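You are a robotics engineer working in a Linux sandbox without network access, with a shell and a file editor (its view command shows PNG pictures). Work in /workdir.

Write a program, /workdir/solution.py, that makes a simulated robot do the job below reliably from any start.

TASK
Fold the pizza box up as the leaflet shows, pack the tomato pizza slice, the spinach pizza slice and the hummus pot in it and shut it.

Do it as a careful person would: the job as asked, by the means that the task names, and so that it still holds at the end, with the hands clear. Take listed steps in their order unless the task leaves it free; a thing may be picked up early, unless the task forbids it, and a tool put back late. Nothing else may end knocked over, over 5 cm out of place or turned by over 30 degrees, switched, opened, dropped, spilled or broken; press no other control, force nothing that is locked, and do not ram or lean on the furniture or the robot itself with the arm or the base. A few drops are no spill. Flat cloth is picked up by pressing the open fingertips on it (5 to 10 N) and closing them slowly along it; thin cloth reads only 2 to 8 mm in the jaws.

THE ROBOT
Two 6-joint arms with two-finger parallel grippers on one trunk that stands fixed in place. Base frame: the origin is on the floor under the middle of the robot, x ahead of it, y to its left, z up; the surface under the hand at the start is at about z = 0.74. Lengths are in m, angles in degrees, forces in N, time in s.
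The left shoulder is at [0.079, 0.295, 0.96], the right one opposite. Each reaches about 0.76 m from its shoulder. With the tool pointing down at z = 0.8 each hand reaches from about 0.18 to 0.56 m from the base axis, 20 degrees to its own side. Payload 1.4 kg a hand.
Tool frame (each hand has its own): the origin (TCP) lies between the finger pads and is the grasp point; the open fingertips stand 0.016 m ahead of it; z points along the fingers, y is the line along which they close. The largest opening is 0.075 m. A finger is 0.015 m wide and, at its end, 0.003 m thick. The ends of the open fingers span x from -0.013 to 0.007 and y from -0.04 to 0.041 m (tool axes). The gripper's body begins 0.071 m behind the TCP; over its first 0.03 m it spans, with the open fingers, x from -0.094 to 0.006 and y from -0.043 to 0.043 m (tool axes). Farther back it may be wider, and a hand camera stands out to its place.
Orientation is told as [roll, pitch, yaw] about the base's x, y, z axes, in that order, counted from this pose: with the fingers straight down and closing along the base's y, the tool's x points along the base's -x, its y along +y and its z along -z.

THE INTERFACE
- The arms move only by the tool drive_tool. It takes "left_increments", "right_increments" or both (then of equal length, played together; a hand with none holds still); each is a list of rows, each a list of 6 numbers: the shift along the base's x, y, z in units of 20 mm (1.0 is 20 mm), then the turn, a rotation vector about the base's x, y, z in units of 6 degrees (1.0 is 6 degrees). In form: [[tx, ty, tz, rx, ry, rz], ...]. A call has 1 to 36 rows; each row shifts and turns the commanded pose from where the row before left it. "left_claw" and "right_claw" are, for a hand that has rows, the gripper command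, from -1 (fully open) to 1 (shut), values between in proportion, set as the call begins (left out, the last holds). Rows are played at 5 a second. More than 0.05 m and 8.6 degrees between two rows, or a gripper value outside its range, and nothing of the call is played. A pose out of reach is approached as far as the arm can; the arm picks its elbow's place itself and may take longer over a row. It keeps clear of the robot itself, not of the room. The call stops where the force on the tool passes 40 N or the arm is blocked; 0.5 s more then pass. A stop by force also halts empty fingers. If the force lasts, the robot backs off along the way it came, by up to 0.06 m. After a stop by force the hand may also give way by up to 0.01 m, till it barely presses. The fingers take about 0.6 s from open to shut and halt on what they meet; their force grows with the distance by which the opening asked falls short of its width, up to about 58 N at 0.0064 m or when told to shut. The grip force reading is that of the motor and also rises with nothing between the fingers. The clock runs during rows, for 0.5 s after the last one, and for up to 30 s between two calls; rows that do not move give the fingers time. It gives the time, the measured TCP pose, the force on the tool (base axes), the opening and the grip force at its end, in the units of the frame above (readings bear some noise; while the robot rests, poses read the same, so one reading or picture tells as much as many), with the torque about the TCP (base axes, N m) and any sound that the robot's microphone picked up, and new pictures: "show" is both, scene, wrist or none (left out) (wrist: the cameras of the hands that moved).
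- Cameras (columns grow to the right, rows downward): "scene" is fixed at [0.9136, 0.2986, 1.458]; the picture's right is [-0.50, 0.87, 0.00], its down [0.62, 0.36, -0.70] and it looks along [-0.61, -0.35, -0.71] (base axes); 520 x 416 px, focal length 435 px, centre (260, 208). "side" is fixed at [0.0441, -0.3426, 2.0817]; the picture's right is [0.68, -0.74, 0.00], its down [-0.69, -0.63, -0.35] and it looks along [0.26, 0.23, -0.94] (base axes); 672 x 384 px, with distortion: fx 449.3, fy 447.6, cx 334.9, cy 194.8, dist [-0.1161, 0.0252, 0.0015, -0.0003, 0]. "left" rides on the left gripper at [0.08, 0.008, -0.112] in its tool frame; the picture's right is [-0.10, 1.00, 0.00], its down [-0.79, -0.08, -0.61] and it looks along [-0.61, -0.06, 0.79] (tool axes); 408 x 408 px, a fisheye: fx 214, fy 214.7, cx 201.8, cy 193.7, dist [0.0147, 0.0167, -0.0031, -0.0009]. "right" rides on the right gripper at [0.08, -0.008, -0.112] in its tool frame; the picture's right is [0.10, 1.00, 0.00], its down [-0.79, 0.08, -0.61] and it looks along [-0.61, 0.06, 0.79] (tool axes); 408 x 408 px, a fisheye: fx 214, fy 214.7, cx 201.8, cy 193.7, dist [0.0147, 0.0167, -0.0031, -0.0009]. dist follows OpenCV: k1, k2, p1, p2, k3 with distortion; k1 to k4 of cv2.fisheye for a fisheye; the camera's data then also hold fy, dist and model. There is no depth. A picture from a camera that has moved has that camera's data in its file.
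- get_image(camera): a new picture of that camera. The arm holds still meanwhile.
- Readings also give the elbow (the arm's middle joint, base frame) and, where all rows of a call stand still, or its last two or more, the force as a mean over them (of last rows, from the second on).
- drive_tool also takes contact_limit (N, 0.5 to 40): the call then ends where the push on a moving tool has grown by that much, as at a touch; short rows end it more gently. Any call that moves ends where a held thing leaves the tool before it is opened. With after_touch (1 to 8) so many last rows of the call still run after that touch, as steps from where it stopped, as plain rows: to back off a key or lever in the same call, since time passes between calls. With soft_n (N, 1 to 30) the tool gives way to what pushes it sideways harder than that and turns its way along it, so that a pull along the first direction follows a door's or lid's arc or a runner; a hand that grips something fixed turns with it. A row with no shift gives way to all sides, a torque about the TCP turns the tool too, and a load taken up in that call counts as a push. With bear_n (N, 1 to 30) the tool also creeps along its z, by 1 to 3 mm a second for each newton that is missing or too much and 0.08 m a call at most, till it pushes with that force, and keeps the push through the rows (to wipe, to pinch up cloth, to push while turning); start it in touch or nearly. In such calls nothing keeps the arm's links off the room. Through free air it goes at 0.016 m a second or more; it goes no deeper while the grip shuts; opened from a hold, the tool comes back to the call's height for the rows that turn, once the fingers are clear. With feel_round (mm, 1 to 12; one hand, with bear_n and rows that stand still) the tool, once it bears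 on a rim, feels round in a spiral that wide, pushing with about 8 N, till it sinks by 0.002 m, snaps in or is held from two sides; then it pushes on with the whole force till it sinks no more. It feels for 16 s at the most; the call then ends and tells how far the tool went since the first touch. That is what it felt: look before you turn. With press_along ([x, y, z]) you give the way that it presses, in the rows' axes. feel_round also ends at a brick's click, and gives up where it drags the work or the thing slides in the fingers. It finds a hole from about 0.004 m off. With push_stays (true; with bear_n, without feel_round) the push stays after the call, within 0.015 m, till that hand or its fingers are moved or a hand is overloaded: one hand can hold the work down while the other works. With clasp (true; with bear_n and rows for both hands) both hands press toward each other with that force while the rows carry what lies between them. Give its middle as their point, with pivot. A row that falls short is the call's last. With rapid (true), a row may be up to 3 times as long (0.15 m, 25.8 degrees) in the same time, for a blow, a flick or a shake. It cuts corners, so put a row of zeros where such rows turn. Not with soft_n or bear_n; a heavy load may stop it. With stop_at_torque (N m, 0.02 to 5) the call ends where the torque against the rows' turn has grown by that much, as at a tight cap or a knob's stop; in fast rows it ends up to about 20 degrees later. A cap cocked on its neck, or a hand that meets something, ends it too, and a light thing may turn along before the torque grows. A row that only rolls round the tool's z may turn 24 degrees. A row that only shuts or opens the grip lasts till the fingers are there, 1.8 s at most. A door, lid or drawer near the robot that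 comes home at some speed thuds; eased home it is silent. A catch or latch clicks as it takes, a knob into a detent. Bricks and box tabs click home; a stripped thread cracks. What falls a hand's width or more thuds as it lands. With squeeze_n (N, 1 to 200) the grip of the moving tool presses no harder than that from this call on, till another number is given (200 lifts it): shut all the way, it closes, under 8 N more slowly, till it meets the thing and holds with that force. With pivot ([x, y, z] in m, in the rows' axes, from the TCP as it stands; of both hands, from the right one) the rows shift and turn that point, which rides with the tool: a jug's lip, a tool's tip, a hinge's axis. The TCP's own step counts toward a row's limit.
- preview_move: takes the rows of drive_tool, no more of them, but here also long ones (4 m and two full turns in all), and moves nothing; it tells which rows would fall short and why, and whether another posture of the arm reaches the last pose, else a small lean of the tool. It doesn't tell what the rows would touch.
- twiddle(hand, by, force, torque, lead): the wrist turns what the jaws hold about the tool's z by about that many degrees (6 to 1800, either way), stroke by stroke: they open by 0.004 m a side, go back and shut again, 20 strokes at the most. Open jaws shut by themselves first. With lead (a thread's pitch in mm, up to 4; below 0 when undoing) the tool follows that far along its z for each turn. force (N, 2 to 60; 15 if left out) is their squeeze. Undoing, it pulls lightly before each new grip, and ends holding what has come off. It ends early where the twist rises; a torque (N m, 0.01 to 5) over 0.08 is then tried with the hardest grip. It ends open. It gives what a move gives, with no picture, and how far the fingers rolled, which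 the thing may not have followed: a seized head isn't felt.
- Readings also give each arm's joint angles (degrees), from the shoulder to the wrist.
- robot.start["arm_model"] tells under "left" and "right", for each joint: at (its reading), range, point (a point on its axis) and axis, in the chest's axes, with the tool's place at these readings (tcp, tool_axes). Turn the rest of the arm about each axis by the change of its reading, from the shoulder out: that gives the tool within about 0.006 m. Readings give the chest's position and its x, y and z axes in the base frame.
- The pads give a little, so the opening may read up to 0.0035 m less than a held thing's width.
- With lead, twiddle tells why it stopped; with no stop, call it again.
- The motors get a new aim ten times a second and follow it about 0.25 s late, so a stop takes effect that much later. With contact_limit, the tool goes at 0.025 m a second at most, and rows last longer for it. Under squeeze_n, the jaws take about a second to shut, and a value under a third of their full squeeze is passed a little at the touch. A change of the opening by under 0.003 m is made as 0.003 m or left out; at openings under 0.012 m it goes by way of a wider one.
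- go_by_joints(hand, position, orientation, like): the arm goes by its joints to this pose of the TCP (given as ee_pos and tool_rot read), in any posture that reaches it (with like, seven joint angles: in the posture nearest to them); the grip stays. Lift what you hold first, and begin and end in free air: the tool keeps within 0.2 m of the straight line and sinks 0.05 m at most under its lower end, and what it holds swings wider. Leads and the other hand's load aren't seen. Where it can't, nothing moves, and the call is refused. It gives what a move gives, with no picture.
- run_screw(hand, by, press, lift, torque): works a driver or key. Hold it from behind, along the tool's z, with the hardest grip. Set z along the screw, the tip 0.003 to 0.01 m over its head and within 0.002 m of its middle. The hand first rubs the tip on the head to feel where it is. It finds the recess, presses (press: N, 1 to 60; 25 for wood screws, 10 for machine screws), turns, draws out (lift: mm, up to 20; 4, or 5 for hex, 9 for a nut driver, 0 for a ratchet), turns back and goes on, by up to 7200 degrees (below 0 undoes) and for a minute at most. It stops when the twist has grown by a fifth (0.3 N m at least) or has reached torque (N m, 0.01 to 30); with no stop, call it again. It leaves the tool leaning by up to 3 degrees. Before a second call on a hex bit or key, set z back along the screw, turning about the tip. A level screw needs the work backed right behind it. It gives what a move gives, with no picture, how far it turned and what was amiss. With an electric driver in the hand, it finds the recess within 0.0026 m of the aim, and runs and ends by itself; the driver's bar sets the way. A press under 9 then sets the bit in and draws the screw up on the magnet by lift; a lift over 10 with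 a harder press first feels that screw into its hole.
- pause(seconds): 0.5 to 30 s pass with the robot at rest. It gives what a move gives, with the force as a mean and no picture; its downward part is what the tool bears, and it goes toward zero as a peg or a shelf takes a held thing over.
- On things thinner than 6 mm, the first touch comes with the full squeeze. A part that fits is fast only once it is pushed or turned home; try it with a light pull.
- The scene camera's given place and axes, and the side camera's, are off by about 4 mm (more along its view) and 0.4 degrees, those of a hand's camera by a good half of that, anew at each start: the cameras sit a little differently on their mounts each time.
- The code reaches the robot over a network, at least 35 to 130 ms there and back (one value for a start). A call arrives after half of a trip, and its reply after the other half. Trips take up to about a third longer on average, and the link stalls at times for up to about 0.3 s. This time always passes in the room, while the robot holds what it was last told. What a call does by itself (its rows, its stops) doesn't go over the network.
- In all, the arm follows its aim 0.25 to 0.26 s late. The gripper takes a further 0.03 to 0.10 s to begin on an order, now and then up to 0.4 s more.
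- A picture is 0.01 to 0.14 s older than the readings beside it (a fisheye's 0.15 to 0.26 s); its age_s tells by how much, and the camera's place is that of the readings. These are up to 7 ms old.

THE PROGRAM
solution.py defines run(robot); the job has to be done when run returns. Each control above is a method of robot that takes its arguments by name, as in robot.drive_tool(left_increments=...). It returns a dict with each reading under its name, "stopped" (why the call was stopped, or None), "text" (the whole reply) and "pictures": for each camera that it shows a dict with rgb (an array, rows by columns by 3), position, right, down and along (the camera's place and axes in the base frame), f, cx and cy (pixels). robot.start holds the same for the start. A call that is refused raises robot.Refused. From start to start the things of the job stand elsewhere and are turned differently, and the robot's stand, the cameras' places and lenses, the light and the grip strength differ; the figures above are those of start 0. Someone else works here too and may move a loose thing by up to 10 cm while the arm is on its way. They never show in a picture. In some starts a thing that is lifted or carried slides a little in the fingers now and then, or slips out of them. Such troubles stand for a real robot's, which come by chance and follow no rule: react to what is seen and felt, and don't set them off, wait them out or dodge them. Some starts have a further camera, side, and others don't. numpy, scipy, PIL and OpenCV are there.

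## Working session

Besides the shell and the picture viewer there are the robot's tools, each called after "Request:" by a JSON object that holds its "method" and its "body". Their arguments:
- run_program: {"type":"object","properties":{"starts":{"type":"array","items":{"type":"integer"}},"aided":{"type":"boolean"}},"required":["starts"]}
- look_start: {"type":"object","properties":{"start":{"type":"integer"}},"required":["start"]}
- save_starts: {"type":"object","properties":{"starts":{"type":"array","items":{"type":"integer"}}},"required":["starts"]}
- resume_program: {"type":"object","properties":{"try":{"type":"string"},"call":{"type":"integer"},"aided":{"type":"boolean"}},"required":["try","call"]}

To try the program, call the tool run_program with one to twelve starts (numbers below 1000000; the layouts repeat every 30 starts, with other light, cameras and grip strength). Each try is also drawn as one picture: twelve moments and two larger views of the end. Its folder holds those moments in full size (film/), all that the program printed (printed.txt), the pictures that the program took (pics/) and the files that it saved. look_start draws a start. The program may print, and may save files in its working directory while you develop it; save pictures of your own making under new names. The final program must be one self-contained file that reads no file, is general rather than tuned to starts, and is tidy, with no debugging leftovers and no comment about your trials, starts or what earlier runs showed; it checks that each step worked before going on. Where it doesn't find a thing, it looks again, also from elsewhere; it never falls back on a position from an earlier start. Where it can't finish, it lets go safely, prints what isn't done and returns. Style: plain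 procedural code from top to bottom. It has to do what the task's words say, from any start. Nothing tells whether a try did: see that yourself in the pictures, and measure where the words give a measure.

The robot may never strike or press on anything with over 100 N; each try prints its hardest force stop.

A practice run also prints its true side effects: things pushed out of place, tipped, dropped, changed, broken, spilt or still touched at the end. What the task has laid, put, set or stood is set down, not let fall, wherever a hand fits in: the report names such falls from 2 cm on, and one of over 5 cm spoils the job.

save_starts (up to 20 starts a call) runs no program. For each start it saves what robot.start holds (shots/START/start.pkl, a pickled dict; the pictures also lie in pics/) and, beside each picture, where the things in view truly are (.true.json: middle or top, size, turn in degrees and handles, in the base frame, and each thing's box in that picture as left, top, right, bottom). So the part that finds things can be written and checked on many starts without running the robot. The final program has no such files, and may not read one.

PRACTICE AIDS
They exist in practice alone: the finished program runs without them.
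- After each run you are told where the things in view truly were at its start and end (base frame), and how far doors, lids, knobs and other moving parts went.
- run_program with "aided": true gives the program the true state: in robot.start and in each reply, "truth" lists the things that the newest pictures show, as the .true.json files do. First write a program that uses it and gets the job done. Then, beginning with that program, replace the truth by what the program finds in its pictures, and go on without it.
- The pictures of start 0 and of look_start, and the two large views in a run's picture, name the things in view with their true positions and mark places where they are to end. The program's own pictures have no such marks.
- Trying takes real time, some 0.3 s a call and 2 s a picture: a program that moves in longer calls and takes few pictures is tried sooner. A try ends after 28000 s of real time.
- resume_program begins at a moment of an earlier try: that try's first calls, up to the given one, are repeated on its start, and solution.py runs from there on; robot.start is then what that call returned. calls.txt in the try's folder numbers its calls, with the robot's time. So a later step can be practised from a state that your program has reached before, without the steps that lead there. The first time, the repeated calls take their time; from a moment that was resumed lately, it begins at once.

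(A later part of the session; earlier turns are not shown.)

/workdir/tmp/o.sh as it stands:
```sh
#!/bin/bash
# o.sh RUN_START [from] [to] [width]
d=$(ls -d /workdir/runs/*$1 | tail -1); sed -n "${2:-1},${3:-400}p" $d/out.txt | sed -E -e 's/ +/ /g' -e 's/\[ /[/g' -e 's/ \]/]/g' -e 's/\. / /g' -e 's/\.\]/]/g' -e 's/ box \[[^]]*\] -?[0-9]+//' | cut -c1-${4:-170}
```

```bash
cd /workdir && tmp/o.sh 074_start14 | head -90; cat old/src1/d_fold.py | sed -n 1,400p | grep -n "def " ; cat build.py; cat tmp/ed.py
```

```text
> fold_front 
 > press_down right -10 -35 22
 look#0 right 0.85 corr [-1 1 0] err [-9 7] -1.5 {nbe: 84, nfe: 84, ns: 90, fbe: 81, fs: 90, inner: 10, ffe: 80} 
 > scoop 
 look#1 left 0.80 corr [1 -0 -1] err [-9 8] -1.0 
 look#2 left,right 0.88 corr [-3 -3 1] [1 1 2] err [-7 6] -1.6 {ns: 87, front: 36, fs: 85, top: 3, inner: 20} OFF {top: 11/3, inner: 14/20}
 > prebend 
 look#3 left 0.89 corr [0 1 1] err [-7 6] -1.4 OFF {top: 11/3, inner: 13/20}
 in l at [-10.5 124.9 33] F [0 0 0] w 36.0 
 clamped l at [-9.2 124.2 34.1] F [0 0 0] w 2.6 {front: 34, top: 14, inner: 14}
 [24.4 72.8] l at [-8.7 126.8 29.7] F [0.1 1.2 -4] w 2.6 {front: 27, top: 35}
 [13.7 86.9] l at [-8.3 130.4 19.8] F [-0 0.7 -5.7] w 2.6 {front: 12, top: 63}
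 [3 101] l at [-7.8 129.4 20.1] F [0.1 -0.3 -8.5] w 2.9 {front: 10, top: 74, inner: 17}
 [21.5 98] l at [-7.2 127.8 26.5] F [-0.1 0.2 -1.2] w 2.9 {front: 17, top: 69, inner: 14}
 [40 95] l at [-7.7 120.2 40.7] F [-0.2 -1.3 0.5] w 2.3 {front: 36, top: 52, inner: 8}
 look#4 left,right 0.92 corr [-1 -0 -4] [1 0 -0] err [-6 6] -1.6 {front: 32, top: 38, inner: 16} OFF {top: 27/38, inner: 29/16}
 > roll 
 look#5 left 0.90 corr [2 0 3] err [-7 5] -1.1 OFF {top: 27/38, inner: 28/16}
 43 l at [-7.9 109.9 27.5] F [-0.2 -0.7 1.6] w 75.1 {front: 42}
 58 l at [-8.2 103.5 33.3] F [-0.3 -1.4 2.2] w 75.1 {front: 54, ffe: 83}
 72 l at [-8.6 98.2 36.2] F [-0.5 -2.5 2.1] w 75.1 {nfe: 86, front: 65, ffe: 85}
 87 l at [-8.6 89.6 39.7] F [-0.5 -4 1] w 75.1 {nfe: 89, front: 82, ffe: 88}
 [85 39 40 50] l at [-9.5 99.9 35.2] F [-0.3 -5.4 -1.1] w 52.8 {nfe: 85, front: 55, top: 51, inner: 47, ffe: 83}
 [85 38 20 44] l at [-8.9 91.1 40.7] F [-0.3 -5.8 -3.7] w 48.1 {front: 69, top: 14, inner: 90, ffe: 86}
 [85 38 2 41] l at [-7.8 79.7 44.4] F [-0.3 -5.3 -5.5] w 46.7 {nfe: 89, front: 85, top: 0, inner: 104, ffe: 89}
 NOTE left hand out of reach, approached as far as the arm can: row 4 (row 4: the arm would meet the other arm; short by 0.007 m and 1.0 degrees)
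 [84 30 0 36] l at [-7.2 76.2 45] F [-0.2 -4.5 -10.3] w 46.7 
 [83.5 22 0 29] l at [-6.7 73.5 45.2] F [0 -3.9 -10.5] w 46.4 
 [83 17 0 22] l at [-6.4 72.1 45] F [0.3 -3.2 -10.5] w 46.4 {front: 82, inner: 107}
 look#6 left,right 0.66 corr [-5 3 -5] [0 1 0] err [-5 10] -1.5 tilt 11 {back: 11, nfe: 87, front: 68, top: 4, ffe: 86} OFF {back: 0/11, front: 77/68, top: 38/4, inner: 4
saved 01_fold_front at call 294 t 576.4
> fold_front 
 > press_down right -10 -35 22
 ! Halted the box was not seen
 ! Halted the box was not seen
> clear_hands 
look#7 left,right,scene,side 0.79 corr [5 -1 8] [-1 -0 -4] err [-5 3] -0.4 {back: 1, nfe: 84, front: 40, top: 13, inner: 64, ffe: 80} OFF {front: 80/40, top: 37/13, inner
Traceback (most recent call last):
 File "solution.py", line 1790, in dev_run
 script()
 ~~~~~~^^
 File "solution.py", line 1801, in script
 until_done(step, step.__name__, 2)
 ~~~~~~~~~~^^^^^^^^^^^^^^^^^^^^^^^^
 File "solution.py", line 1616, in until_done
 raise NotDone(failure)
<run_path>.NotDone: fold_front

end: call 310 t 597.5 real 96 s cpu 9 s
6:def crease_frame(name, along):
12:def wrench(T, at_, force):
15:def stiffness(hand, at_):
20:def first_lift(hand, name, along, yaw, top, L=49, inset=2, squeeze=17, press=24, step=6, slack=11):
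22:    def frame():
26:    def G(z, w=wide):
48:def hold(hand, u, v, R=None, press=25):
56:def counter(hand, force):
62:def unhold(hand, up=90):
67:def moment(a, s, length):
70:def bear(hand, poses, forces, at_, rows=4, gain=0.4, tag="", **options):
79:def sweep(hand, name, along, R0, L, top, extra_moment=lambda a: 0, yields=0.88):
80:    def frame():
85:    def G(r, z): return pose(apply(C, mm(r + bias, 0, z)) - R @ at_, R)
86:    def here(): return apply(inverse(C) @ true_pose(hand), at_)[[0, 2]] * 1000 - [bias, 0]
87:    def go(spots, forces, **options):
89:    def way(a): return np.array([cosd(a), sind(a)])
98:    def state():
102:    def spot(a, c): return L * way(a) + 1.3 * way(a - 90) - [0, lap] if a < 90 else c * way(a) + 1.3 * way(a - 90)
103:    def force(a, c, extra):
124:def ear(hand, side, end, top=159, squeeze=16, start=0, z=31):
127:    def G(a, z, out=0):
140:def sounds(): return [l for l in world['reply']['text'].split('\n') if 'ound' in l or 'click' in l] or ''
142:def front(hand="left", u=-5, tilt=0, upto=99):
144:    def G(v, z, lean, w): return tp((u, v, z), RM(0, [0, -tilt, 0], [-lean, 0, 0]), (0, -w / 2, 16))
164:def close_wall(hand, u):
165:    def G(v, z): return tp((u, v, z), RM(0))
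166:    def st(tag): peek(hand, f"{tag} {where(hand)} {sounds()}")
178:def rehold(hand, press=22):
182:def ways(hand, way, u=-5, tilt=0, tol=5):
184:    def G(v, z, lean, w): return tp((u, v, z), RM(0, [0, -tilt, 0], [-lean, 0, 0]), (0, -w / 2, 16))
198:def FG(v, z, lean, w, u=-5): return tp((u, v, z), RM(0, [-lean, 0, 0]), (0, -w / 2, 16))
200:def arc(f): return np.array([81.5 + 49.1 * cosd(f), 1.3 + 49.1 * sind(f)])
201:def prebend(hand="left", u=-5, to=98, deep=0):
203:    def G(f, al, back=0): return tp((u, *(arc(f) + back * np.array([cosd(al), sind(al)]))), RM(0, [al - 90, 0, 0]))
204:    def st(tag): peek(hand, f"{tag} {where(hand)} {sounds()}")
215:def on_inner(f, t, i, c, off=1.3):
218:def roll(hand="left", u=-5):
220:    def G(v, z, lean, w): return tp((u, v, z), RM(0, [-lean, 0, 0]), (0, w / 2, 16))
221:    def st(tag): peek(hand, f"{tag} {where(hand, (0, world['reply'][hand + '_opening'] * 500, 16))} {sounds()}")
222:    def tip(f): return np.array([81.5, 1.3]) + 41 * np.array([cosd(f), sind(f)]) + (1.3 + 8 * sind(max(0, 50 - f))) * np.array([sind(f), -cosd(f)])
223:    def go(rows, forces):
245:def drag(hand, shift, spin=0):
254:def RT(v, z, lean, w=0, tilt=0, u=0): return tp((u, v, z), RM(0, [0, -tilt, 0], [lean, 0, 0]), (0, w / 2 + 2, 16))
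255:def raise_lid(hand="right"):
256:    def G(t, r): return RT(-81.5 - r * cosd(t), 1.3 + r * sind(t), np.interp(t, [20, 55], [28, 45]), tilt=np.interp(r, [100, 200], [0, 8]))
267:def both(paths, pushes, **options):
274:def shut_lid():
276:    def LT(v, z, lean): return tp((0, v, z), RM(0, [-lean, 0, 0]), (0, -2, 16))
288:def raise_back(hand="right", top=104, pull=3.5):
290:    def G(t, back=0): return tp((0, -81.5 - 202.7 * cosd(t), 1.3 + 202.7 * sind(t)), RM(0, [20 - 0.52 * t, 0, 0]), (0, 0, 30 + back))
294:    def F(t): return B @ (np.array([0, -cosd(t), sind(t)]) * pull + np.array([0, sind(t), cosd(t)]) * min(0.9, t / 40))
302:def on_lid(b, lam, r, off=1.3):
305:def steps(hand, way, G, at_, n=5, tag=""):
310:def raise_lid(hand="right"):
311:    def G(v, z, lean): return RT(v, z, lean, tilt=np.interp(v, [-280, -150], [8, 0]))
321:def raise_back(hand="right", top=97, pull=4):
323:    def G(t, lean, back=0): return tp((-20, -81.5 - 202.7 * cosd(t), 1.3 + 202.7 * sind(t)), RM(0, [0, -30, 0], [lean, 0, 0]), (0, 0, 30 + back))
324:    def F(t, pull, lift): return B @ (np.array([0, -cosd(t), sind(t)]) * pull + np.array([0, sind(t), cosd(t)]) * lift)
335:def LT(v, z, lean): return tp((0, v, z), RM(0, [0, -8, 0], [-lean, 0, 0]), (0, -2, 16))
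336:def FT(v, z, lean, w): return tp((0, v, z), RM(0, [lean, 0, 0]), (0, w / 2 + 2, 16))
337:def lower_lid():
352:def tuck():
354:    def RG(beta, r=78): return FT(*on_lid(90, 90 - beta, r), beta + 10, 75)
355:    def st(tag): peek("left", f"{tag} L {where('left', (0, -2, 16))} {(B.T @ world['left']['push'][:3]).round(1)} R {where('right', (0, 39.5, 16))} {where('right', (0, -37.5, 16))}")
361:def tuck2():
363:    def RG(beta, r=78): return FT(*on_lid(90, 90 - beta, r), beta + 10, 75)
364:    def st(tag): peek("left", f"{tag} L {where('left', (0, -2, 16))} {(B.T @ world['left']['push'][:3]).round(1)} R {where('right', (0, 39.5, 16))} {where('right', (0, -37.5, 16))}")
#!/usr/bin/env python3
"""build.py            -> solution.py is the final program
   build.py 'code'     -> the final program + src/dev.py, whose run() executes the code given"""
import re, sys, glob, os
parts = sorted(glob.glob('/workdir/src/[a-z]_*.py'))
text = ''
for p in parts:
    s = re.sub(r'^from [a-z]_\w+ import \*\n+', '', open(p).read(), flags=re.M)
    text += s.rstrip('\n') + '\n\n\n'
text = text.rstrip('\n') + '\n'
open('/workdir/final.py', 'w').write(text)
dev = open('/workdir/src/dev.py').read()
open('/workdir/lib.py', 'w').write(text + '\n\n' + dev)
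if len(sys.argv) > 1:
    body = sys.argv[1] if sys.argv[1] != '-' else sys.stdin.read()
    text += '\n\n' + dev + '\n\ndef script():\n' + ''.join('    ' + l + '\n' for l in body.strip('\n').split('\n')) + '\n\nrun = dev_run\n'
open('/workdir/solution.py', 'w').write(text)
compile(text, 'solution.py', 'exec')
print(len(open('/workdir/final.py').read().split('\n')), 'lines')
def sub(path, old, new, count=1):
    path='/workdir/src/'+path if '/' not in path else path
    s=open(path).read()
    assert old in s, (path, old[:70])
    open(path,'w').write(s.replace(old,new,count))
def cut(path, start, end, new):
    path='/workdir/src/'+path
    s=open(path).read()
    a=s.index(start); b=s.index(end,a) if end else len(s)
    open(path,'w').write(s[:a]+new+s[b:])
```

```bash
cd /workdir && sed -n 140,400p old/src1/d_fold.py; ls runs | tr '\n' ' '
```

```text
def sounds(): return [l for l in world['reply']['text'].split('\n') if 'ound' in l or 'click' in l] or ''

def front(hand="left", u=-5, tilt=0, upto=99):
    B = world["box"][:3, :3]
    def G(v, z, lean, w): return tp((u, v, z), RM(0, [0, -tilt, 0], [-lean, 0, 0]), (0, -w / 2, 16))
    move(hand, G(196, 70, 30, 0), opening=0, squeeze_n=200); move(hand, G(196, 30, 30, 0)); look(hand)
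    move(hand, G(196, 5, 30, 0), step=0.008); settle(hand, G(196, 3, 30, 0), within=0.002); peek(hand, f"down {where(hand)}")
    way = np.array([(196, 3, 30, 0, 0, 0), (183, 3, 30, 0, -1, 0), (179, 15, 30, 0, -1.5, 0), (174, 29, 30, 0, -2, 0), (168, 39.5, 30, 0, -2.3, 0), (152, 58.5, 30, 0, -2.5, 0), (130, 75, 30, 0, -2.3, -.4),
                    (105, 84, 30, 20, -2.1, -1), (77, 84, 32, 40, -2.1, -2), (59, 76, 34, 58, -2, -3.5), (49, 65, 35, 58, -1.8, -5), (44, 53, 35, 56, -1.5, -7), (43, 45, 28, 48, -2, -8),
                    (43, 37, 16, 45, -3, -8), (45, 31, 4, 42, -3, -7)])
    extra = np.zeros(3)
    for a, b in zip(way, way[1:upto]):
        for again in range(3):
            rows = [a + (b - a) * f for f in ((1, 1, 1) if again else (.25, .5, .75, 1))]
            poses = [G(*r[:4]) for r in rows]; at_ = mm(0, -b[3] / 2, 16)
            follow(hand, poses, push=[B @ [0, *r[4:]] + extra for r in rows], push_at=at_, opening=b[3] / 1000)
            T = true_pose(hand); e = apply(poses[-1], at_) - apply(T, at_)
            d = np.clip(stiffness(hand, at_) @ e * 0.5, -1.5, 1.5); extra += d; world[hand]["push"] += wrench(T, at_, d)
            peek(hand, f"aim {b[:2]} at {where(hand, at_ * 1000)} F {(B.T @ world[hand]['push'][:3]).round(1)} {sounds()}")
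            if e[2] > -0.005 or b[0] > 70 and b[1] > 20: break
    if upto < 99: return
    save('rolled')
    close_wall(hand, u)

def close_wall(hand, u):
    def G(v, z): return tp((u, v, z), RM(0))
    def st(tag): peek(hand, f"{tag} {where(hand)} {sounds()}")
    follow(hand, [G(66, 30)] * 3, push=world["box"][:3, :3] @ [0, -1, -3]); st("upright")
    play({hand: [world[hand]["command"]] * 8}, {hand: 0}, squeeze_n=14); st("closed")
    T = true_pose(hand); z = where(hand)[2]
    follow(hand, [G(77, z)] * 4); st("centred"); save('closed')
    for f in (8, 14, 20, 24, 27):
        follow(hand, [G(77, where(hand)[2])] * 4, push=[0, 0, -f]); st(f"press {f}")
        if where(hand)[2] < 8: break
    T = true_pose(hand)
    follow(hand, [T] * 4); follow(hand, [T] * 4, opening=0.035, squeeze_n=200); st("opened")
    move(hand, pose([0, 0, 0.08]) @ T); look(hand)

def rehold(hand, press=22):
    if abs(world[hand]["push"][2]) < 5:
        T = true_pose(hand); follow(hand, [T] * 4, push=[0, 0, -press])

def ways(hand, way, u=-5, tilt=0, tol=5):
    B = world["box"][:3, :3]; way = np.array(way, float)
    def G(v, z, lean, w): return tp((u, v, z), RM(0, [0, -tilt, 0], [-lean, 0, 0]), (0, -w / 2, 16))
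    extra = np.zeros(3)
    for a, b in zip(way, way[1:]):
        for again in range(3):
            rows = [a + (b - a) * f for f in ((1, 1, 1) if again else (.25, .5, .75, 1))]
            poses = [G(*r[:4]) for r in rows]; at_ = mm(0, -b[3] / 2, 16)
            ok = follow(hand, poses, push=[B @ [0, *r[4:]] + extra for r in rows], push_at=at_, opening=b[3] / 1000)
            T = true_pose(hand); e = apply(poses[-1], at_) - apply(T, at_)
            d = np.clip(stiffness(hand, at_) @ e * 0.5, -1.5, 1.5); extra += d
            peek(hand, f"aim {b[:2]} at {where(hand, at_ * 1000)} F {(B.T @ world[hand]['push'][:3]).round(1)} {sounds()}")
            if ok: world[hand]["push"] += wrench(T, at_, d)
            else: rehold("right")
            if e[2] > -tol / 1000: break
        if e[2] < -0.012: print('stuck'); return
def FG(v, z, lean, w, u=-5): return tp((u, v, z), RM(0, [-lean, 0, 0]), (0, -w / 2, 16))

def arc(f): return np.array([81.5 + 49.1 * cosd(f), 1.3 + 49.1 * sind(f)])
def prebend(hand="left", u=-5, to=98, deep=0):
    a = world["angles"]; f0 = a["front"]; al0 = f0 + a["top"] + a["inner"]; B = world["box"][:3, :3]
    def G(f, al, back=0): return tp((u, *(arc(f) + back * np.array([cosd(al), sind(al)]))), RM(0, [al - 90, 0, 0]))
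    def st(tag): peek(hand, f"{tag} {where(hand)} {sounds()}")
    move(hand, G(f0, al0, 75), opening=0.036, squeeze_n=200); look(hand)
    move(hand, G(f0, al0, -deep), step=0.01); settle(hand, G(f0, al0, -deep)); st(f"in {arc(f0).round(1)}")
    follow(hand, [G(f0, al0, -deep)] * 5, opening=0); st("clamped")
    fs, als = np.linspace(f0, 3, 13)[1:], np.linspace(al0, to + 3, 13)[1:]
    bear(hand, [G(f, al, -deep) for f, al in zip(fs, als)], [B @ [0, sind(f), -cosd(f)] * min(6, 2 + (f0 - f) * 0.2) for f in fs], mm(0, 0, 16), tag="bend")
    fs, als = np.linspace(3, 40, 9)[1:], np.linspace(to + 3, 95, 9)[1:]
    bear(hand, [G(f, al, -deep) for f, al in zip(fs, als)], [B @ [0, sind(f), -cosd(f)] * (4 - f * 0.14) for f in fs], mm(0, 0, 16), tag="back")
    follow(hand, [G(40, 95)] * 3, opening=0.036); st("open")
    move(hand, G(40, 95, 75)); look(hand, tag="prebent")

def on_inner(f, t, i, c, off=1.3):
    al = f + t + i
    return arc(f) + 6.8 * np.array([cosd(f + t), sind(f + t)]) + c * np.array([cosd(al), sind(al)]) + off * np.array([sind(al), -cosd(al)])
def roll(hand="left", u=-5):
    f0 = world["angles"]["front"]; B = world["box"][:3, :3]
    def G(v, z, lean, w): return tp((u, v, z), RM(0, [-lean, 0, 0]), (0, w / 2, 16))
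    def st(tag): peek(hand, f"{tag} {where(hand, (0, world['reply'][hand + '_opening'] * 500, 16))} {sounds()}")
    def tip(f): return np.array([81.5, 1.3]) + 41 * np.array([cosd(f), sind(f)]) + (1.3 + 8 * sind(max(0, 50 - f))) * np.array([sind(f), -cosd(f)])
    def go(rows, forces):
        for again in range(3):
            ok = follow(hand, [G(*r) for r in rows], push=[B @ [0, *f] for f in forces], push_at=mm(0, rows[-1][3] / 2, 16), opening=rows[-1][3] / 1000)
            if ok: break
            rehold("right"); rows, forces = rows[-1:] * 3, forces[-1:] * 3
        st(f"aim {np.round(rows[-1])}")
    s = tip(f0) + [10, -2]
    move(hand, G(s[0] + 45, s[1] + 60, 40, 75), opening=0.075, squeeze_n=200); move(hand, G(*s, 40, 75), step=0.01); st("beside")
    for fs in np.linspace(f0, 91, 16).reshape(4, 4):
        go([(*tip(f), 40, 75) for f in fs], [np.array([-sind(f), cosd(f)]) * np.interp(f, [f0, 80, 91], [1, 4, 5]) for f in fs])
    way = np.array([(82.8, 42, 40, 75, -5, 0), (82.8, 42, 40, 50, -5, -.5), (82.8, 41, 20, 44, -5, -3), (82.8, 40, 2, 41, -4.5, -5), (82.8, 30, 0, 36, -3, -9), (82.8, 22, 0, 29, -2, -9), (82.8, 17, 0, 22, -1, -9)])
    for a, b in zip(way, way[1:]):
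        rows = [a + (b - a) * f for f in (.2, .4, .6, .8, 1)]
        go([r[:4] for r in rows], [r[4:] for r in rows])
    save('straddled')
    T = tp((u, 78, where(hand)[2]), RM(0))
    follow(hand, [T] * 8, opening=0, squeeze_n=14, push=[0, 0, -3]); st("closed")
    follow(hand, [tp((u, 78, where(hand)[2]), RM(0))] * 5, opening=0, squeeze_n=25, push=[0, 0, -10]); st("pressed")
    T = true_pose(hand)
    follow(hand, [T] * 4); follow(hand, [T] * 4, opening=0.035, squeeze_n=200); st("opened")
    move(hand, pose([0, 0, 0.08]) @ T); look(hand, tag="rolled")

def drag(hand, shift, spin=0):
    G = lambda z: tp((0, 78, z), RM(0))
    move(hand, G(90), opening=0.04, squeeze_n=200); look(hand)
    move(hand, G(30), step=0.01); settle(hand, G(30), within=0.002)
    follow(hand, [G(30)] * 5, opening=0, squeeze_n=40); peek(hand, f"pinched {where(hand)}")
    T = true_pose(hand); M = pose(world["box"][:3, :3] @ mm(*shift, 0)) @ about(world["box"][:3, 3], [0, 0, spin])
    move(hand, M @ T, step=0.008); settle(hand, M @ T, within=0.002); world["box"] = M @ world["box"]; peek(hand, f"dragged {where(hand)}")
    follow(hand, [M @ T] * 3, opening=0.04, squeeze_n=200); move(hand, G(100)); look(hand, tag="dragged")

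def RT(v, z, lean, w=0, tilt=0, u=0): return tp((u, v, z), RM(0, [0, -tilt, 0], [lean, 0, 0]), (0, w / 2 + 2, 16))
def raise_lid(hand="right"):
    def G(t, r): return RT(-81.5 - r * cosd(t), 1.3 + r * sind(t), np.interp(t, [20, 55], [28, 45]), tilt=np.interp(r, [100, 200], [0, 8]))
    move(hand, G(16, 262), opening=0, squeeze_n=200); move(hand, G(11, 250)); look(hand)
    move(hand, G(0.9, 234), step=0.01); settle(hand, G(0.7, 234), within=0.002)
    follow(hand, [G(0.7, r) for r in np.linspace(234, 211, 6)[1:]], push=world['box'][:3, :3] @ [0, 1.5, 0]); peek(hand, f"under {where(hand)}")
    way = np.array([(0.7, 211, .5), (15, 208, 1), (30, 201, 1), (45, 185, 1), (58, 150, 1.2), (70, 110, 1.6), (82, 75, 2.4), (94, 62, 3.2), (99, 62, 4)])
    for a, b in zip(way, way[1:]):
        rows = [a + (b - a) * f for f in np.linspace(0, 1, 7)[1:]]
        follow(hand, [G(*r[:2]) for r in rows], push=[world["box"][:3, :3] @ [0, sind(r[0]), cosd(r[0])] * r[2] for r in rows]); peek(hand, f"{b[:2]} {where(hand)}")
    follow(hand, [G(t, r) for t, r in np.linspace((92, 62), (48, 80), 10)], ramp=8); peek(hand, f"back {where(hand)}")
    move(hand, G(42, 130)); look(hand, tag="raised")

def both(paths, pushes, **options):
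    commands = {}
    for hand, path in paths.items():
        wrenches = [wrench(T, [0, 0, TIP], world["box"][:3, :3] @ f) for T, f in zip(path, pushes[hand])]
        commands[hand] = command_rows(hand, path, wrenches)[0]; commands[hand] += commands[hand][-1:]; world[hand]["push"] = wrenches[-1]
    return play(commands, **options)

def shut_lid():
    B = world["box"][:3, :3]
    def LT(v, z, lean): return tp((0, v, z), RM(0, [-lean, 0, 0]), (0, -2, 16))
    move("left", LT(110, 110, 33), opening=0, squeeze_n=200); move("left", LT(85, 75, 33)); look("left")
    move("left", LT(77.5, 61, 33), step=0.008); settle("left", LT(77.5, 60, 33)); move("left", LT(77.5, 53, 33), step=0.003, push=[0, 0, 0])
    follow("left", [LT(77.5, 54, 33)] * 4, push=B @ [0, -2, -12]); peek("left", f"holding {where('left')}")
    way = np.array([(-165, 105, 48, 0, 0), (-135, 102, 48, .5, .2), (-105, 112, 48, 1.3, .3), (-72, 117, 47, 2, 0), (-48, 109, 44, 2, -1), (-28, 91, 38, 1.4, -2), (-19.5, 75.5, 33, 1, -2.3)])
    move("right", RT(-190, 100, 48, 75), opening=WIDEST); move("right", RT(*way[0, :3], 75)); look("right")
    for k, (a, b) in enumerate(zip(way, way[1:])):
        if k == 5: follow("left", [true_pose("left")] * 3); move("left", LT(90, 62, 33), LT(135, 80, 25), step=0.01)
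        rows = [a + (b - a) * f for f in np.linspace(0, 1, 6)[1:]]
        follow("right", [RT(*r[:3], 75) for r in rows], push=[B @ [0, *r[3:]] for r in rows], push_at=mm(0, 37.5, 16)); peek("right", f"{b[:2]} {where('right', (0, 39.5, 16))} {where('right', (0, -37.5, 16))}")
    look("left", tag="lowered"); save("lowered")

def raise_back(hand="right", top=104, pull=3.5):
    B = world["box"][:3, :3]; at_ = mm(0, 0, 30)
    def G(t, back=0): return tp((0, -81.5 - 202.7 * cosd(t), 1.3 + 202.7 * sind(t)), RM(0, [20 - 0.52 * t, 0, 0]), (0, 0, 30 + back))
    move(hand, G(0, 70), opening=0.06, squeeze_n=200); look(hand)
    move(hand, G(0, 1), step=0.01); settle(hand, G(0), within=0.002); peek(hand, f"around {where(hand)}")
    follow(hand, [G(0)] * 6, opening=0, squeeze_n=30); peek(hand, f"pinched {where(hand)}")
    def F(t): return B @ (np.array([0, -cosd(t), sind(t)]) * pull + np.array([0, sind(t), cosd(t)]) * min(0.9, t / 40))
    for ts in np.linspace(2, top, 40).reshape(8, 5):
        follow(hand, [G(t) for t in ts], push=[F(t) for t in ts], push_at=at_); peek(hand, f"{ts[-1]:.0f} {where(hand, (0, 0, 30))}")
    ts = np.linspace(top, 55, 14)[1:]
    follow(hand, [G(t) for t in ts], ramp=12); peek(hand, f"back {where(hand, (0, 0, 30))}")
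    follow(hand, [G(55)] * 3, opening=0.06, squeeze_n=200)
    move(hand, G(55, 70)); look(hand, tag="raised")

def on_lid(b, lam, r, off=1.3):
    t = b + lam
    return np.array([-81.5 - 49.3 * cosd(b) - r * cosd(t) - off * sind(t), 1.3 + 49.3 * sind(b) + r * sind(t) - off * cosd(t)])
def steps(hand, way, G, at_, n=5, tag=""):
    way = np.array(way, float); B = world["box"][:3, :3]
    for a, b in zip(way, way[1:]):
        rows = [a + (b - a) * f for f in np.linspace(0, 1, n + 1)[1:]]
        follow(hand, [G(*r[:-2]) for r in rows], push=[B @ [0, *r[-2:]] for r in rows], push_at=at_); peek(hand, f"{tag}{b.round()} {where(hand, at_ * 1000)}")
def raise_lid(hand="right"):
    def G(v, z, lean): return RT(v, z, lean, tilt=np.interp(v, [-280, -150], [8, 0]))
    move(hand, G(-333, 73, 28), opening=0, squeeze_n=200); move(hand, G(-327, 49, 28)); look(hand)
    move(hand, G(-315, 5, 28), step=0.01); settle(hand, G(-315, 4, 28), within=0.002)
    way = [(-315, 4, 28, 0, 0), (-293, 4, 28, 1.5, 0), (-283, 55, 28, .3, 1), (-255, 100, 33, .5, .9), (-205, 120, 42, .8, .6), (-170, 105, 44, 1, .3), (-148, 55, 44, 1, .3), (-138, 28, 44, 1, .3)]
    way += [(*on_lid(b, l, 17), 44 - b * 0.15, f * sind(b + l * 0.6), f * cosd(b + l * 0.6)) for b, l, f in ((25, 48, 2), (45, 38, 2.5), (65, 36, 3), (80, 36, 3.5), (93, 36, 4.2))]
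    steps(hand, way, G, mm(0, 2, 16))
    follow(hand, [G(*way[-1][:3])] * 10, push=world["box"][:3, :3] @ [0, *way[-1][3:]]); peek(hand, "dwelt")
    steps(hand, [way[-1], (*on_lid(70, 32, 17), 30, 1.5, 0), (*on_lid(40, 32, 17), 36, 0, 0), (-175, 50, 36, 0, 0), (-215, 150, 25, 0, 0)], G, mm(0, 2, 16))
    look(hand, tag="raised")

def raise_back(hand="right", top=97, pull=4):
    B = world["box"][:3, :3]; at_ = mm(0, 0, 30)
    def G(t, lean, back=0): return tp((-20, -81.5 - 202.7 * cosd(t), 1.3 + 202.7 * sind(t)), RM(0, [0, -30, 0], [lean, 0, 0]), (0, 0, 30 + back))
    def F(t, pull, lift): return B @ (np.array([0, -cosd(t), sind(t)]) * pull + np.array([0, sind(t), cosd(t)]) * lift)
    move(hand, G(0, 15, 80), opening=0.066, squeeze_n=200); look(hand)
    move(hand, G(0, 15, 2), step=0.01); settle(hand, G(0, 15, 1), within=0.002); peek(hand, f"around {where(hand)}")
    follow(hand, [G(0, 15)] * 6, opening=0, squeeze_n=30); peek(hand, f"pinched {where(hand)}")
    way = np.array([(0, 15, pull, 0), (20, 8, pull, .6), (45, -2, pull, .9), (70, -12, pull, 1), (top, -22, pull, 1.2), (top, -22, pull, 1.2), (70, -28, 2, 0), (48, -52, 2, -1), (48, -25, 1, -.5), (48, -5, 0, 0)])
    for a, b in zip(way, way[1:]):
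        rows = [a + (b - a) * f for f in np.linspace(0, 1, 10)[1:]]
        follow(hand, [G(*r[:2]) for r in rows], push=[F(r[0], *r[2:]) for r in rows], push_at=at_); peek(hand, f"{b} {where(hand, (0, 0, 30))}")
    follow(hand, [G(48, -5)] * 3, opening=0.06, squeeze_n=200)
    move(hand, G(48, -5, 55)); look(hand, tag="raised")

def LT(v, z, lean): return tp((0, v, z), RM(0, [0, -8, 0], [-lean, 0, 0]), (0, -2, 16))
def FT(v, z, lean, w): return tp((0, v, z), RM(0, [lean, 0, 0]), (0, w / 2 + 2, 16))
def lower_lid():
    B = world["box"][:3, :3]
    move("left", LT(125, 110, 33), opening=0, squeeze_n=200); move("left", LT(110, 55, 33)); look("left")
    move("left", LT(92, 38, 33), LT(83.5, 38, 33), step=0.006); counter("left", [0, -0.5, 0]); peek("left", f"holding {where('left')}")
    move("right", FT(-272, 205, 15, 0), opening=0, squeeze_n=200); look("right"); move("right", FT(-265, 130, 20, 0), FT(-246, 87, 26, 0))
    way = [(-246, 87, 26, 0, 0, 0), (-214, 131, 33, 0, .3, .3), (-166, 164, 38, 0, .4, .2), (-122, 181, 40, 0, .5, .1), (*on_lid(70, 7, 70), 42, 0, .8, -.5), (*on_lid(72, 7, 70), 45, 75, 1, 0)]
    way += [(*on_lid(90, l, 70), lean, 75, 2.3 * cosd(l + 10), -2.3 * sind(l + 10)) for l, lean in ((14, 46), (30, 46), (45, 44), (56, 42))]
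    way = np.array(way)
    for a, b in zip(way, way[1:]):
        rows = [a + (b - a) * f for f in np.linspace(0, 1, 7)[1:]]
        follow("left", [LT(83.5, 38, 33)], push=B @ [0, -0.3 - 0.5 * b[4], 0], rest=0)
        follow("right", [FT(*r[:4]) for r in rows], push=[B @ [0, *r[4:]] for r in rows], push_at=mm(0, b[3] / 2, 16), opening=b[3] / 1000)
        peek("right", f"{b.round()} {where('right', (0, b[3] / 2 + 2, 16))} {where('right', (0, -b[3] / 2, 16))}")
    save("lowered")

def tuck():
    B = world["box"][:3, :3]
    def RG(beta, r=78): return FT(*on_lid(90, 90 - beta, r), beta + 10, 75)
    def st(tag): peek("left", f"{tag} L {where('left', (0, -2, 16))} {(B.T @ world['left']['push'][:3]).round(1)} R {where('right', (0, 39.5, 16))} {where('right', (0, -37.5, 16))}")
    follow("right", [RG(34, r) for r in (72, 74, 76, 78)], push=B @ [0, 1.5, -1.8], push_at=mm(0, 37.5, 16)); st("rear")
    follow("right", [RG(34)] * 2, push=B @ [0, 1, -1.8], push_at=mm(0, 37.5, 16))
    follow("left", [true_pose("left")] * 3); move("left", LT(100, 40, 33), LT(125, 70, 20), step=0.01); st("left off")
    follow("right", [RG(b) for b in np.linspace(34, 19, 7)[1:]], push=B @ [0, 0.6, -2], push_at=mm(0, 37.5, 16)); st("19")
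    look("left"); save("ready")
def tuck2():
    B = world["box"][:3, :3]
    def RG(beta, r=78): return FT(*on_lid(90, 90 - beta, r), beta + 10, 75)
    def st(tag): peek("left", f"{tag} L {where('left', (0, -2, 16))} {(B.T @ world['left']['push'][:3]).round(1)} R {where('right', (0, 39.5, 16))} {where('right', (0, -37.5, 16))}")
    way = np.array([(125, 70, 19, 0, 0), (103, 68, 19, 0, 0), (92, 68, 19, 1.5, 0), (82, 70, 19, 3, .3), (74, 72, 19, 4.5, .6), (68, 73, 19, 5.5, .7), (68, 73, 19, 5.5, .7), (69, 64, 15.5, 5.5, .7), (70, 57, 12.5, 5.5, .7), (70, 57, 9, 4, 1.5), (85, 62, 8, 0, 2)])
    extra = 0
    for a, b in zip(way, way[1:]):
        rows = [a + (b - a) * f for f in (.25, .5, .75, 1)]
        both({"left": [LT(r[0], r[1], 20) for r in rows], "right": [RG(r[2]) for r in rows]},
             {"left": [np.array([0, -r[3] - extra * (r[3] > 0), 0]) for r in rows], "right": [np.array([0, r[3] + extra * (r[3] > 0) + 0.3, -2 - r[4]]) for r in rows]})
        e = where("left", (0, -2, 16))[1] - b[0] - (where("right", (0, 39.5, 16))[1] - on_lid(90, 90 - b[2], 78)[0])
        if b[3] > 0: extra = float(np.clip(extra + e * 0.1, -2, 3))
        st(f"{b} e {e:.1f}")
    save("tucked")
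    move("left", LT(110, 110, 20))
    for beta, f in ((5, 5), (2, 7), (0, 8)):
        follow("right", [RG(beta)] * 4, push=B @ [0, 0.5, -f], push_at=mm(0, 37.5, 16)); st(f"press {f}")
    follow("right", [RG(0)] * 3); move("right", pose(B @ [0, -0.008, 0.004]) @ RG(0), pose([0, 0, 0.09]) @ RG(0), step=0.01); st("off")
    world["robot"].pause(seconds=10); st("later")
003_start0 004_start0 004_start5 005_start0 006_start0 007_start0 008_start0 009_start0 010_start0 011_start0 012_start0 013_start0 014_start0 015_start0 016_start0 017_start0 018_start0 019_start0 020_start0 021_start0 022_start28 023_start28 024_start28 025_start28 026_start28 027_start28 028_start28 029_start28 030_start28 031_start28 032_start28 033_start28 034_start28 035_start28 036_start28 037_start28 038_start28 039_start28 040_start28 041_start28 042_start28 043_start28 044_start28 045_start28 046_start28 047_start28 048_start28 049_start28 050_start28 051_start28 052_start28 053_start28 054_start28 055_start28 056_start28 057_start28 058_start28 059_start28 060_start28 061_start28 062_start28 063_start28 064_start28 065_start28 066_start0 066_start1 066_start2 067_start14 067_start7 068_start14 069_start14 070_start7 071_start14 072_start10 072_start14 072_start7 073_start7 074_start14 
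```

```bash
cd /workdir && for d in runs/04[0-9]_start28 runs/05[0-9]_start28; do if grep -q -E "prebent|rolled" $d/out.txt $d/printed.txt 2>/dev/null; then echo $d; fi; done; grep -l "prebent" runs/*/out.txt runs/*/printed.txt 2>/dev/null
```

```text
runs/040_start28
runs/041_start28
runs/042_start28
runs/043_start28
runs/044_start28
runs/045_start28
runs/055_start28
runs/056_start28
runs/040_start28/out.txt
```

```bash
cd /workdir && for n in 040 041 042; do echo == $n; tmp/o.sh ${n}_start28 | head -40 | cut -c1-150; done
```

```text
== 040
look left 130 / 149 corr [1.6 2.2 -1.3] tips [[-3.4, 198.5, 28.4], [-3.4, 198.5, 28.4]] {'ns': 89, 'nfe': 82, 'top': -2, 'nbe': 83, 'inner': 10, 'fs':
down [-6.5 196.4 3.3] {} [0.393, -0.13] -172.0 w 0.0 g 42.9 F [0.1, 1.6, 3.1]
aim [183 3] at [-5.8 186.2 3.2] F [0 -1.7 -0.6] {} [0.393, -0.13] -172.0 w 0.0 g 43.1 F [-5.4, 5.5, 5.2]
aim [179 15] at [-5.3 184.5 11.3] F [-0.1 -2.7 -0.4] {'top': 1, 'inner': 15} [0.393, -0.13] -172.0 w 0.0 g 43.3 F [-0.5, 4.4, -4.3]
aim [174 29] at [-5.6 178.7 27.2] F [-0.1 -3.9 -0.7] {'front': 3, 'top': 6, 'inner': 24} [0.393, -0.13] -172.0 w 0.0 g 42.8 F [-0.4, 5.8, -4.0]
aim [168 39.5] at [-5.3 170.6 39.1] F [-0.1 -4.6 -1] {'front': 5, 'top': 10, 'inner': 32} [0.393, -0.13] -172.0 w 0.0 g 42.9 F [-0.5, 6.7, -3.2]
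aim [152 56] at [-4.9 156.5 55.1] F [-0 -2.5 0] {'front': 12, 'top': 14, 'inner': 40} [0.393, -0.13] -172.0 w 0.0 g 42.3 F [-0.4, 5.7, -3.6]
aim [130 70] at [-5.1 128.1 72.6] F [-0.1 -3.2 -0.4] {'front': 35, 'inner': 43} [0.393, -0.13] -172.0 w 0.0 g 43.4 F [-6.1, 7.7, 2.3]
aim [105 79] at [-4.3 100.1 82.1] F [-0 -3.2 -1.2] {'ns': 86, 'nfe': 86, 'front': 63, 'top': 9, 'inner': 35, 'fs': 82, 'ffe': 84} [0.393, -0.13] -172.
aim [85 81] at [-5.1 83.7 79.5] F [0 -2.7 -1.7] {'nfe': 88, 'front': 79, 'top': 7, 'inner': 31, 'ffe': 87} [0.393, -0.13] -172.0 w 0.0 g 42.6 F [-7.5,
look scooped left 140 / 164 corr [-2.3 0.2 -0.2] tips [[-8.3, 151.1, 101.1], [-8.3, 151.1, 101.1]] {'nfe': 82, 'front': 38, 'top': 1, 'inner': 21, 'ff
saved scooped at call 355
look left 159 / 179 corr [-0.4 1 0.9] tips [[-5.9, 144.0, 104.8], [-6.2, 175.2, 86.9]] {} [0.393, -0.13, 0.741] -172.0 0 F [0.7, -0.9, 1.4] g 0.1
in [120.3 31.4] [-4.7 121.4 30.9] {} [0.393, -0.13] -172.0 w 36.0 g 0.1 F [-5.3, 4.8, 1.8]
clamped [-4.3 116 37] {'front': 47, 'top': 9, 'inner': 5} [0.393, -0.13] -172.0 w 2.6 g 55.7 F [-0.7, 0.3, 2.8]
bend at [-4.5 112.9 39.6] err [-0.5 12.6 -16.6] F [0.2 1.9 -4.9] {'ns': 85, 'nfe': 84, 'front': 56, 'top': 11, 'fs': 80, 'ffe': 81} [0.393, -0.13] -17
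bend at [-4.3 115.6 38] err [-0.7 13.4 -24.3] F [0.4 1.5 -7.8] {'nfe': 83, 'front': 48, 'top': 37, 'inner': 3, 'ffe': 79} [0.393, -0.13] -172.0 w 2.9 
bend at [-4.3 133 5.1] err [-0.7 -2.5 -1.2] F [0.3 0.1 -8.2] {'front': 0, 'top': 102, 'inner': 0} [0.393, -0.13] -172.0 w 2.6 g 55.1 F [-6.2, 8.2, 10.
back at [-4 132.8 18.2] err [-1 -5.6 1.1] F [-0.1 0 -0.8] {'front': 12, 'top': 84, 'inner': 4} [0.393, -0.13] -172.0 w 2.3 g 55.8 F [7.1, -4.6, -0.2]
back at [-4.2 124.7 34.4] err [-0.8 -5.6 -1.6] F [-0.2 -1.7 1] {'front': 33, 'top': 60} [0.393, -0.13] -172.0 w 2.3 g 55.8 F [3.4, 0.1, -2.3]
open [-6.3 114.6 33.4] {'front': 24, 'top': 55, 'inner': 12} [0.393, -0.13] -172.0 w 36.2 g 0.0 F [7.8, -5.9, -1.6]
look prebent left 59 / 108 corr [1.2 -1.1 -2] tips [[-5.1, 94.8, 100.5], [-5.5, 130.8, 103.9]] {'front': 23, 'top': 53} [0.393, -0.13, 0.741] -172.0 0
saved prebent at call 375
== 041
[[142.4 60 30 30 0 0]
 [130.4 60 30 30 -1 0]
 [98.6 71.5 30 40 -1.9 0.5]
 [63.1 65.6 30 56 -1.9 -1.7]
 [45.5 50.2 30 56 0.4 -3.5]
 [48.1 35.9 24 45 2.5 -4.3]
 [54.7 26 12 34 4.3 -3.5]
 [61.5 20.9 2 25 5.1 -2.1]]
aim [130.39 59.97] at [-5.9 131.3 61] F [0 -1 0] {'ns': 85, 'nfe': 82, 'front': 24, 'top': 57, 'nbe': 82, 'inner': 13, 'fs': 80, 'fbe': 82, 'ffe': 78,
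aim [98.58 71.54] at [-3.5 92.9 76.5] F [0.1 -2.3 0.1] {'front': 45, 'top': 67, 'inner': 16} [0.393, -0.13] -172.0 w 40.3 g 0.0 F [-6.1, 5.5, 2.8]
aim [98.58 71.54] at [-1.7 94.6 76.4] F [0.1 -1.7 -0] {} [0.393, -0.13] -172.0 w 40.3 g 0.1 F [-5.6, 3.4, 2.5]
aim [98.58 71.54] at [-4 94 75.6] F [-0.1 -1.6 -0.4] {'front': 44, 'top': 68} [0.393, -0.13] -172.0 w 40.3 g 0.1 F [-0.9, 1.9, 1.9]
aim [63.13 65.56] at [-3.6 64.4 64.1] F [-0.1 -1.1 -2.7] {'nfe': 84, 'front': 55, 'top': 83, 'inner': 22, 'ffe': 91} [0.393, -0.13] -172.0 w 56.3 g 0.
aim [45.5 50.23] at [-3.2 50.1 50.2] F [-0.2 1.1 -4.3] {'ns': 90, 'nfe': 95, 'front': 68, 'top': 85, 'inner': 27, 'fs': 90, 'ffe': 107} [0.393, -0.13]
aim [48.11 35.9] at [-4 53 46.2] F [-0.3 2.3 -5.8] {'nfe': 97, 'front': 72, 'top': 77, 'inner': 38, 'fs': 92, 'ffe': 109} [0.393, -0.13] -172.0 w 46.7
aim [48.11 35.9] at [-4 52.6 45.9] F [-0.2 0.7 -7.3] {} [0.393, -0.13] -172.0 w 46.7 g 8.6 F [0.8, 5.1, 15.6]
aim [48.11 35.9] at [-3.9 52.5 45.8] F [-0.1 -0.8 -8.8] {'nfe': 96} [0.393, -0.13] -172.0 w 46.7 g 7.8 F [2.0, 5.3, 15.7]
aim [54.65 26.02] at [-3.7 55.1 43] F [0 -0.5 -9.4] {'nfe': 89, 'front': 81, 'top': 12, 'inner': 105} [0.393, -0.13] -172.0 w 37.7 g 21.2 F [-4.3, 9.2
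aim [54.65 26.02] at [-3.6 54.4 43.1] F [0 -1.8 -10.9] {} [0.393, -0.13] -172.0 w 37.7 g 21.3 F [4.7, 2.4, 19.9]
aim [54.65 26.02] at [-3.6 54.2 42.8] F [0.1 -3.1 -12.4] {} [0.393, -0.13] -172.0 w 37.1 g 20.1 F [1.6, 4.1, 20.3]
stuck
saved straddled at call 401
closed [-2 69.2 44.1] {'front': 86, 'top': 12, 'inner': 104} [0.393, -0.13] -172.0 w 37.1 g 13.9 F [-3.6, 5.5, 2.3]
pressed [-2.1 70.3 43.5] {'front': 87, 'inner': 106} [0.393, -0.13] -172.0 w 34.2 g 20.7 F [-0.7, 1.7, 8.4]
opened [-2.3 73.1 44.7] {'front': 82, 'top': 43, 'inner': 80, 'fs': 88, 'ffe': 89} [0.393, -0.13] -172.0 w 35.4 g 0.8 F [1.7, 0.6, 0.5]
look rolled left 50 / 77 corr [0.5 1.1 0.4] tips [[-1.9, 55.2, 123.5], [-1.6, 90.2, 122.4]] {'nfe': 88, 'front': 50, 'top': 37, 'inner': 60, 'fs': 87,
saved rolled at call 410
== 042
beside [-4.7 131 12] {'ns': 85, 'nfe': 82, 'front': 23, 'top': 53, 'nbe': 82, 'inner': 12, 'fs': 80, 'fbe': 82, 'ffe': 78, 'fw': 13, 'nw': 12, 'flap':
aim [116 23 40 75] [-3.6 117.3 24.5] {'front': 36} [0.393, -0.13] -172.0 w 75.1 g 0.1 F [0.0, 3.5, -5.1]
aim [106 34 40 75] [-3.3 107.1 34.1] {'nfe': 83, 'front': 52, 'ffe': 80} [0.393, -0.13] -172.0 w 75.1 g 0.2 F [0.0, 3.4, -4.3]
aim [95 40 40 75] [-3.7 95.3 40] {'nfe': 87, 'front': 72, 'ffe': 85} [0.393, -0.13] -172.0 w 75.1 g 0.4 F [-7.8, 9.3, 0.9]
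aim [82 42 40 75] [-4.1 82.6 42.4] {'nfe': 95, 'front': 91, 'top': 49, 'ffe': 100} [0.393, -0.13] -172.0 w 75.1 g 0.1 F [-6.6, 10.2, 0.9]
aim [83 42 40 50] [-3.8 81.6 43.2] {'nfe': 108, 'front': 92, 'top': 51, 'inner': 14, 'ffe': 101} [0.393, -0.131] -172.0 w 50.2 g 1.0 F [5.5, 2.1, 1.7]
aim [83 41 20 44] [-3.9 81.3 42.3] {'nfe': 104, 'top': 56, 'inner': 31, 'fs': 83} [0.393, -0.131] -172.0 w 44.4 g 0.2 F [-7.5, 12.9, 3.7]
aim [83 40 2 41] [-3.4 80.6 50.9] {'nfe': 102, 'top': 60, 'inner': 34, 'fs': 84} [0.393, -0.131] -172.0 w 41.2 g 0.1 F [-7.6, 14.7, 7.8]
aim [83 30 0 36] [-2.8 79.9 49.8] {'nfe': 101, 'top': 63, 'inner': 32, 'fs': 85} [0.393, -0.131] -172.0 w 37.1 g 4.5 F [-6.0, 10.7, 14.9]
aim [83 22 0 29] [-2 80.6 49.9] {'ns': 86, 'top': 65} [0.393, -0.131] -172.0 w 30.4 g 6.8 F [4.1, -3.9, 15.5]
aim [83 17 0 22] [-2.1 81 49.6] {'top': 68, 'inner': 31, 'fs': 87} [0.393, -0.131] -172.0 w 24.1 g 9.8 F [3.3, -2.8, 18.1]
saved straddled at call 398
closed [-2.9 77.7 54.9] {'ns': 89, 'nfe': 89, 'front': 86, 'top': 79, 'inner': 15, 'fs': 89, 'ffe': 89} [0.393, -0.131] -172.0 w 0.0 g 42.8 F [-2.2, 3
pressed [-2.6 80.2 53.8] {'front': 84, 'top': 81} [0.393, -0.131] -172.0 w 0.0 g 43.2 F [-1.4, 1.4, 9.6]
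opened [-3.7 101.3 56.1] {'front': 90, 'top': 75, 'inner': 17, 'ffe': 91} [0.393, -0.131] -172.0 w 34.8 g 0.1 F [0.5, 1.3, 1.7]
look rolled left 51 / 68 corr [0.4 0.9 0.8] tips [[-2.0, 65.1, 136.9], [-1.9, 100.2, 137.1]] {'nfe': 87, 'front': 52, 'top': 54, 'inner': 15, 'fs': 87
saved rolled at call 407
```

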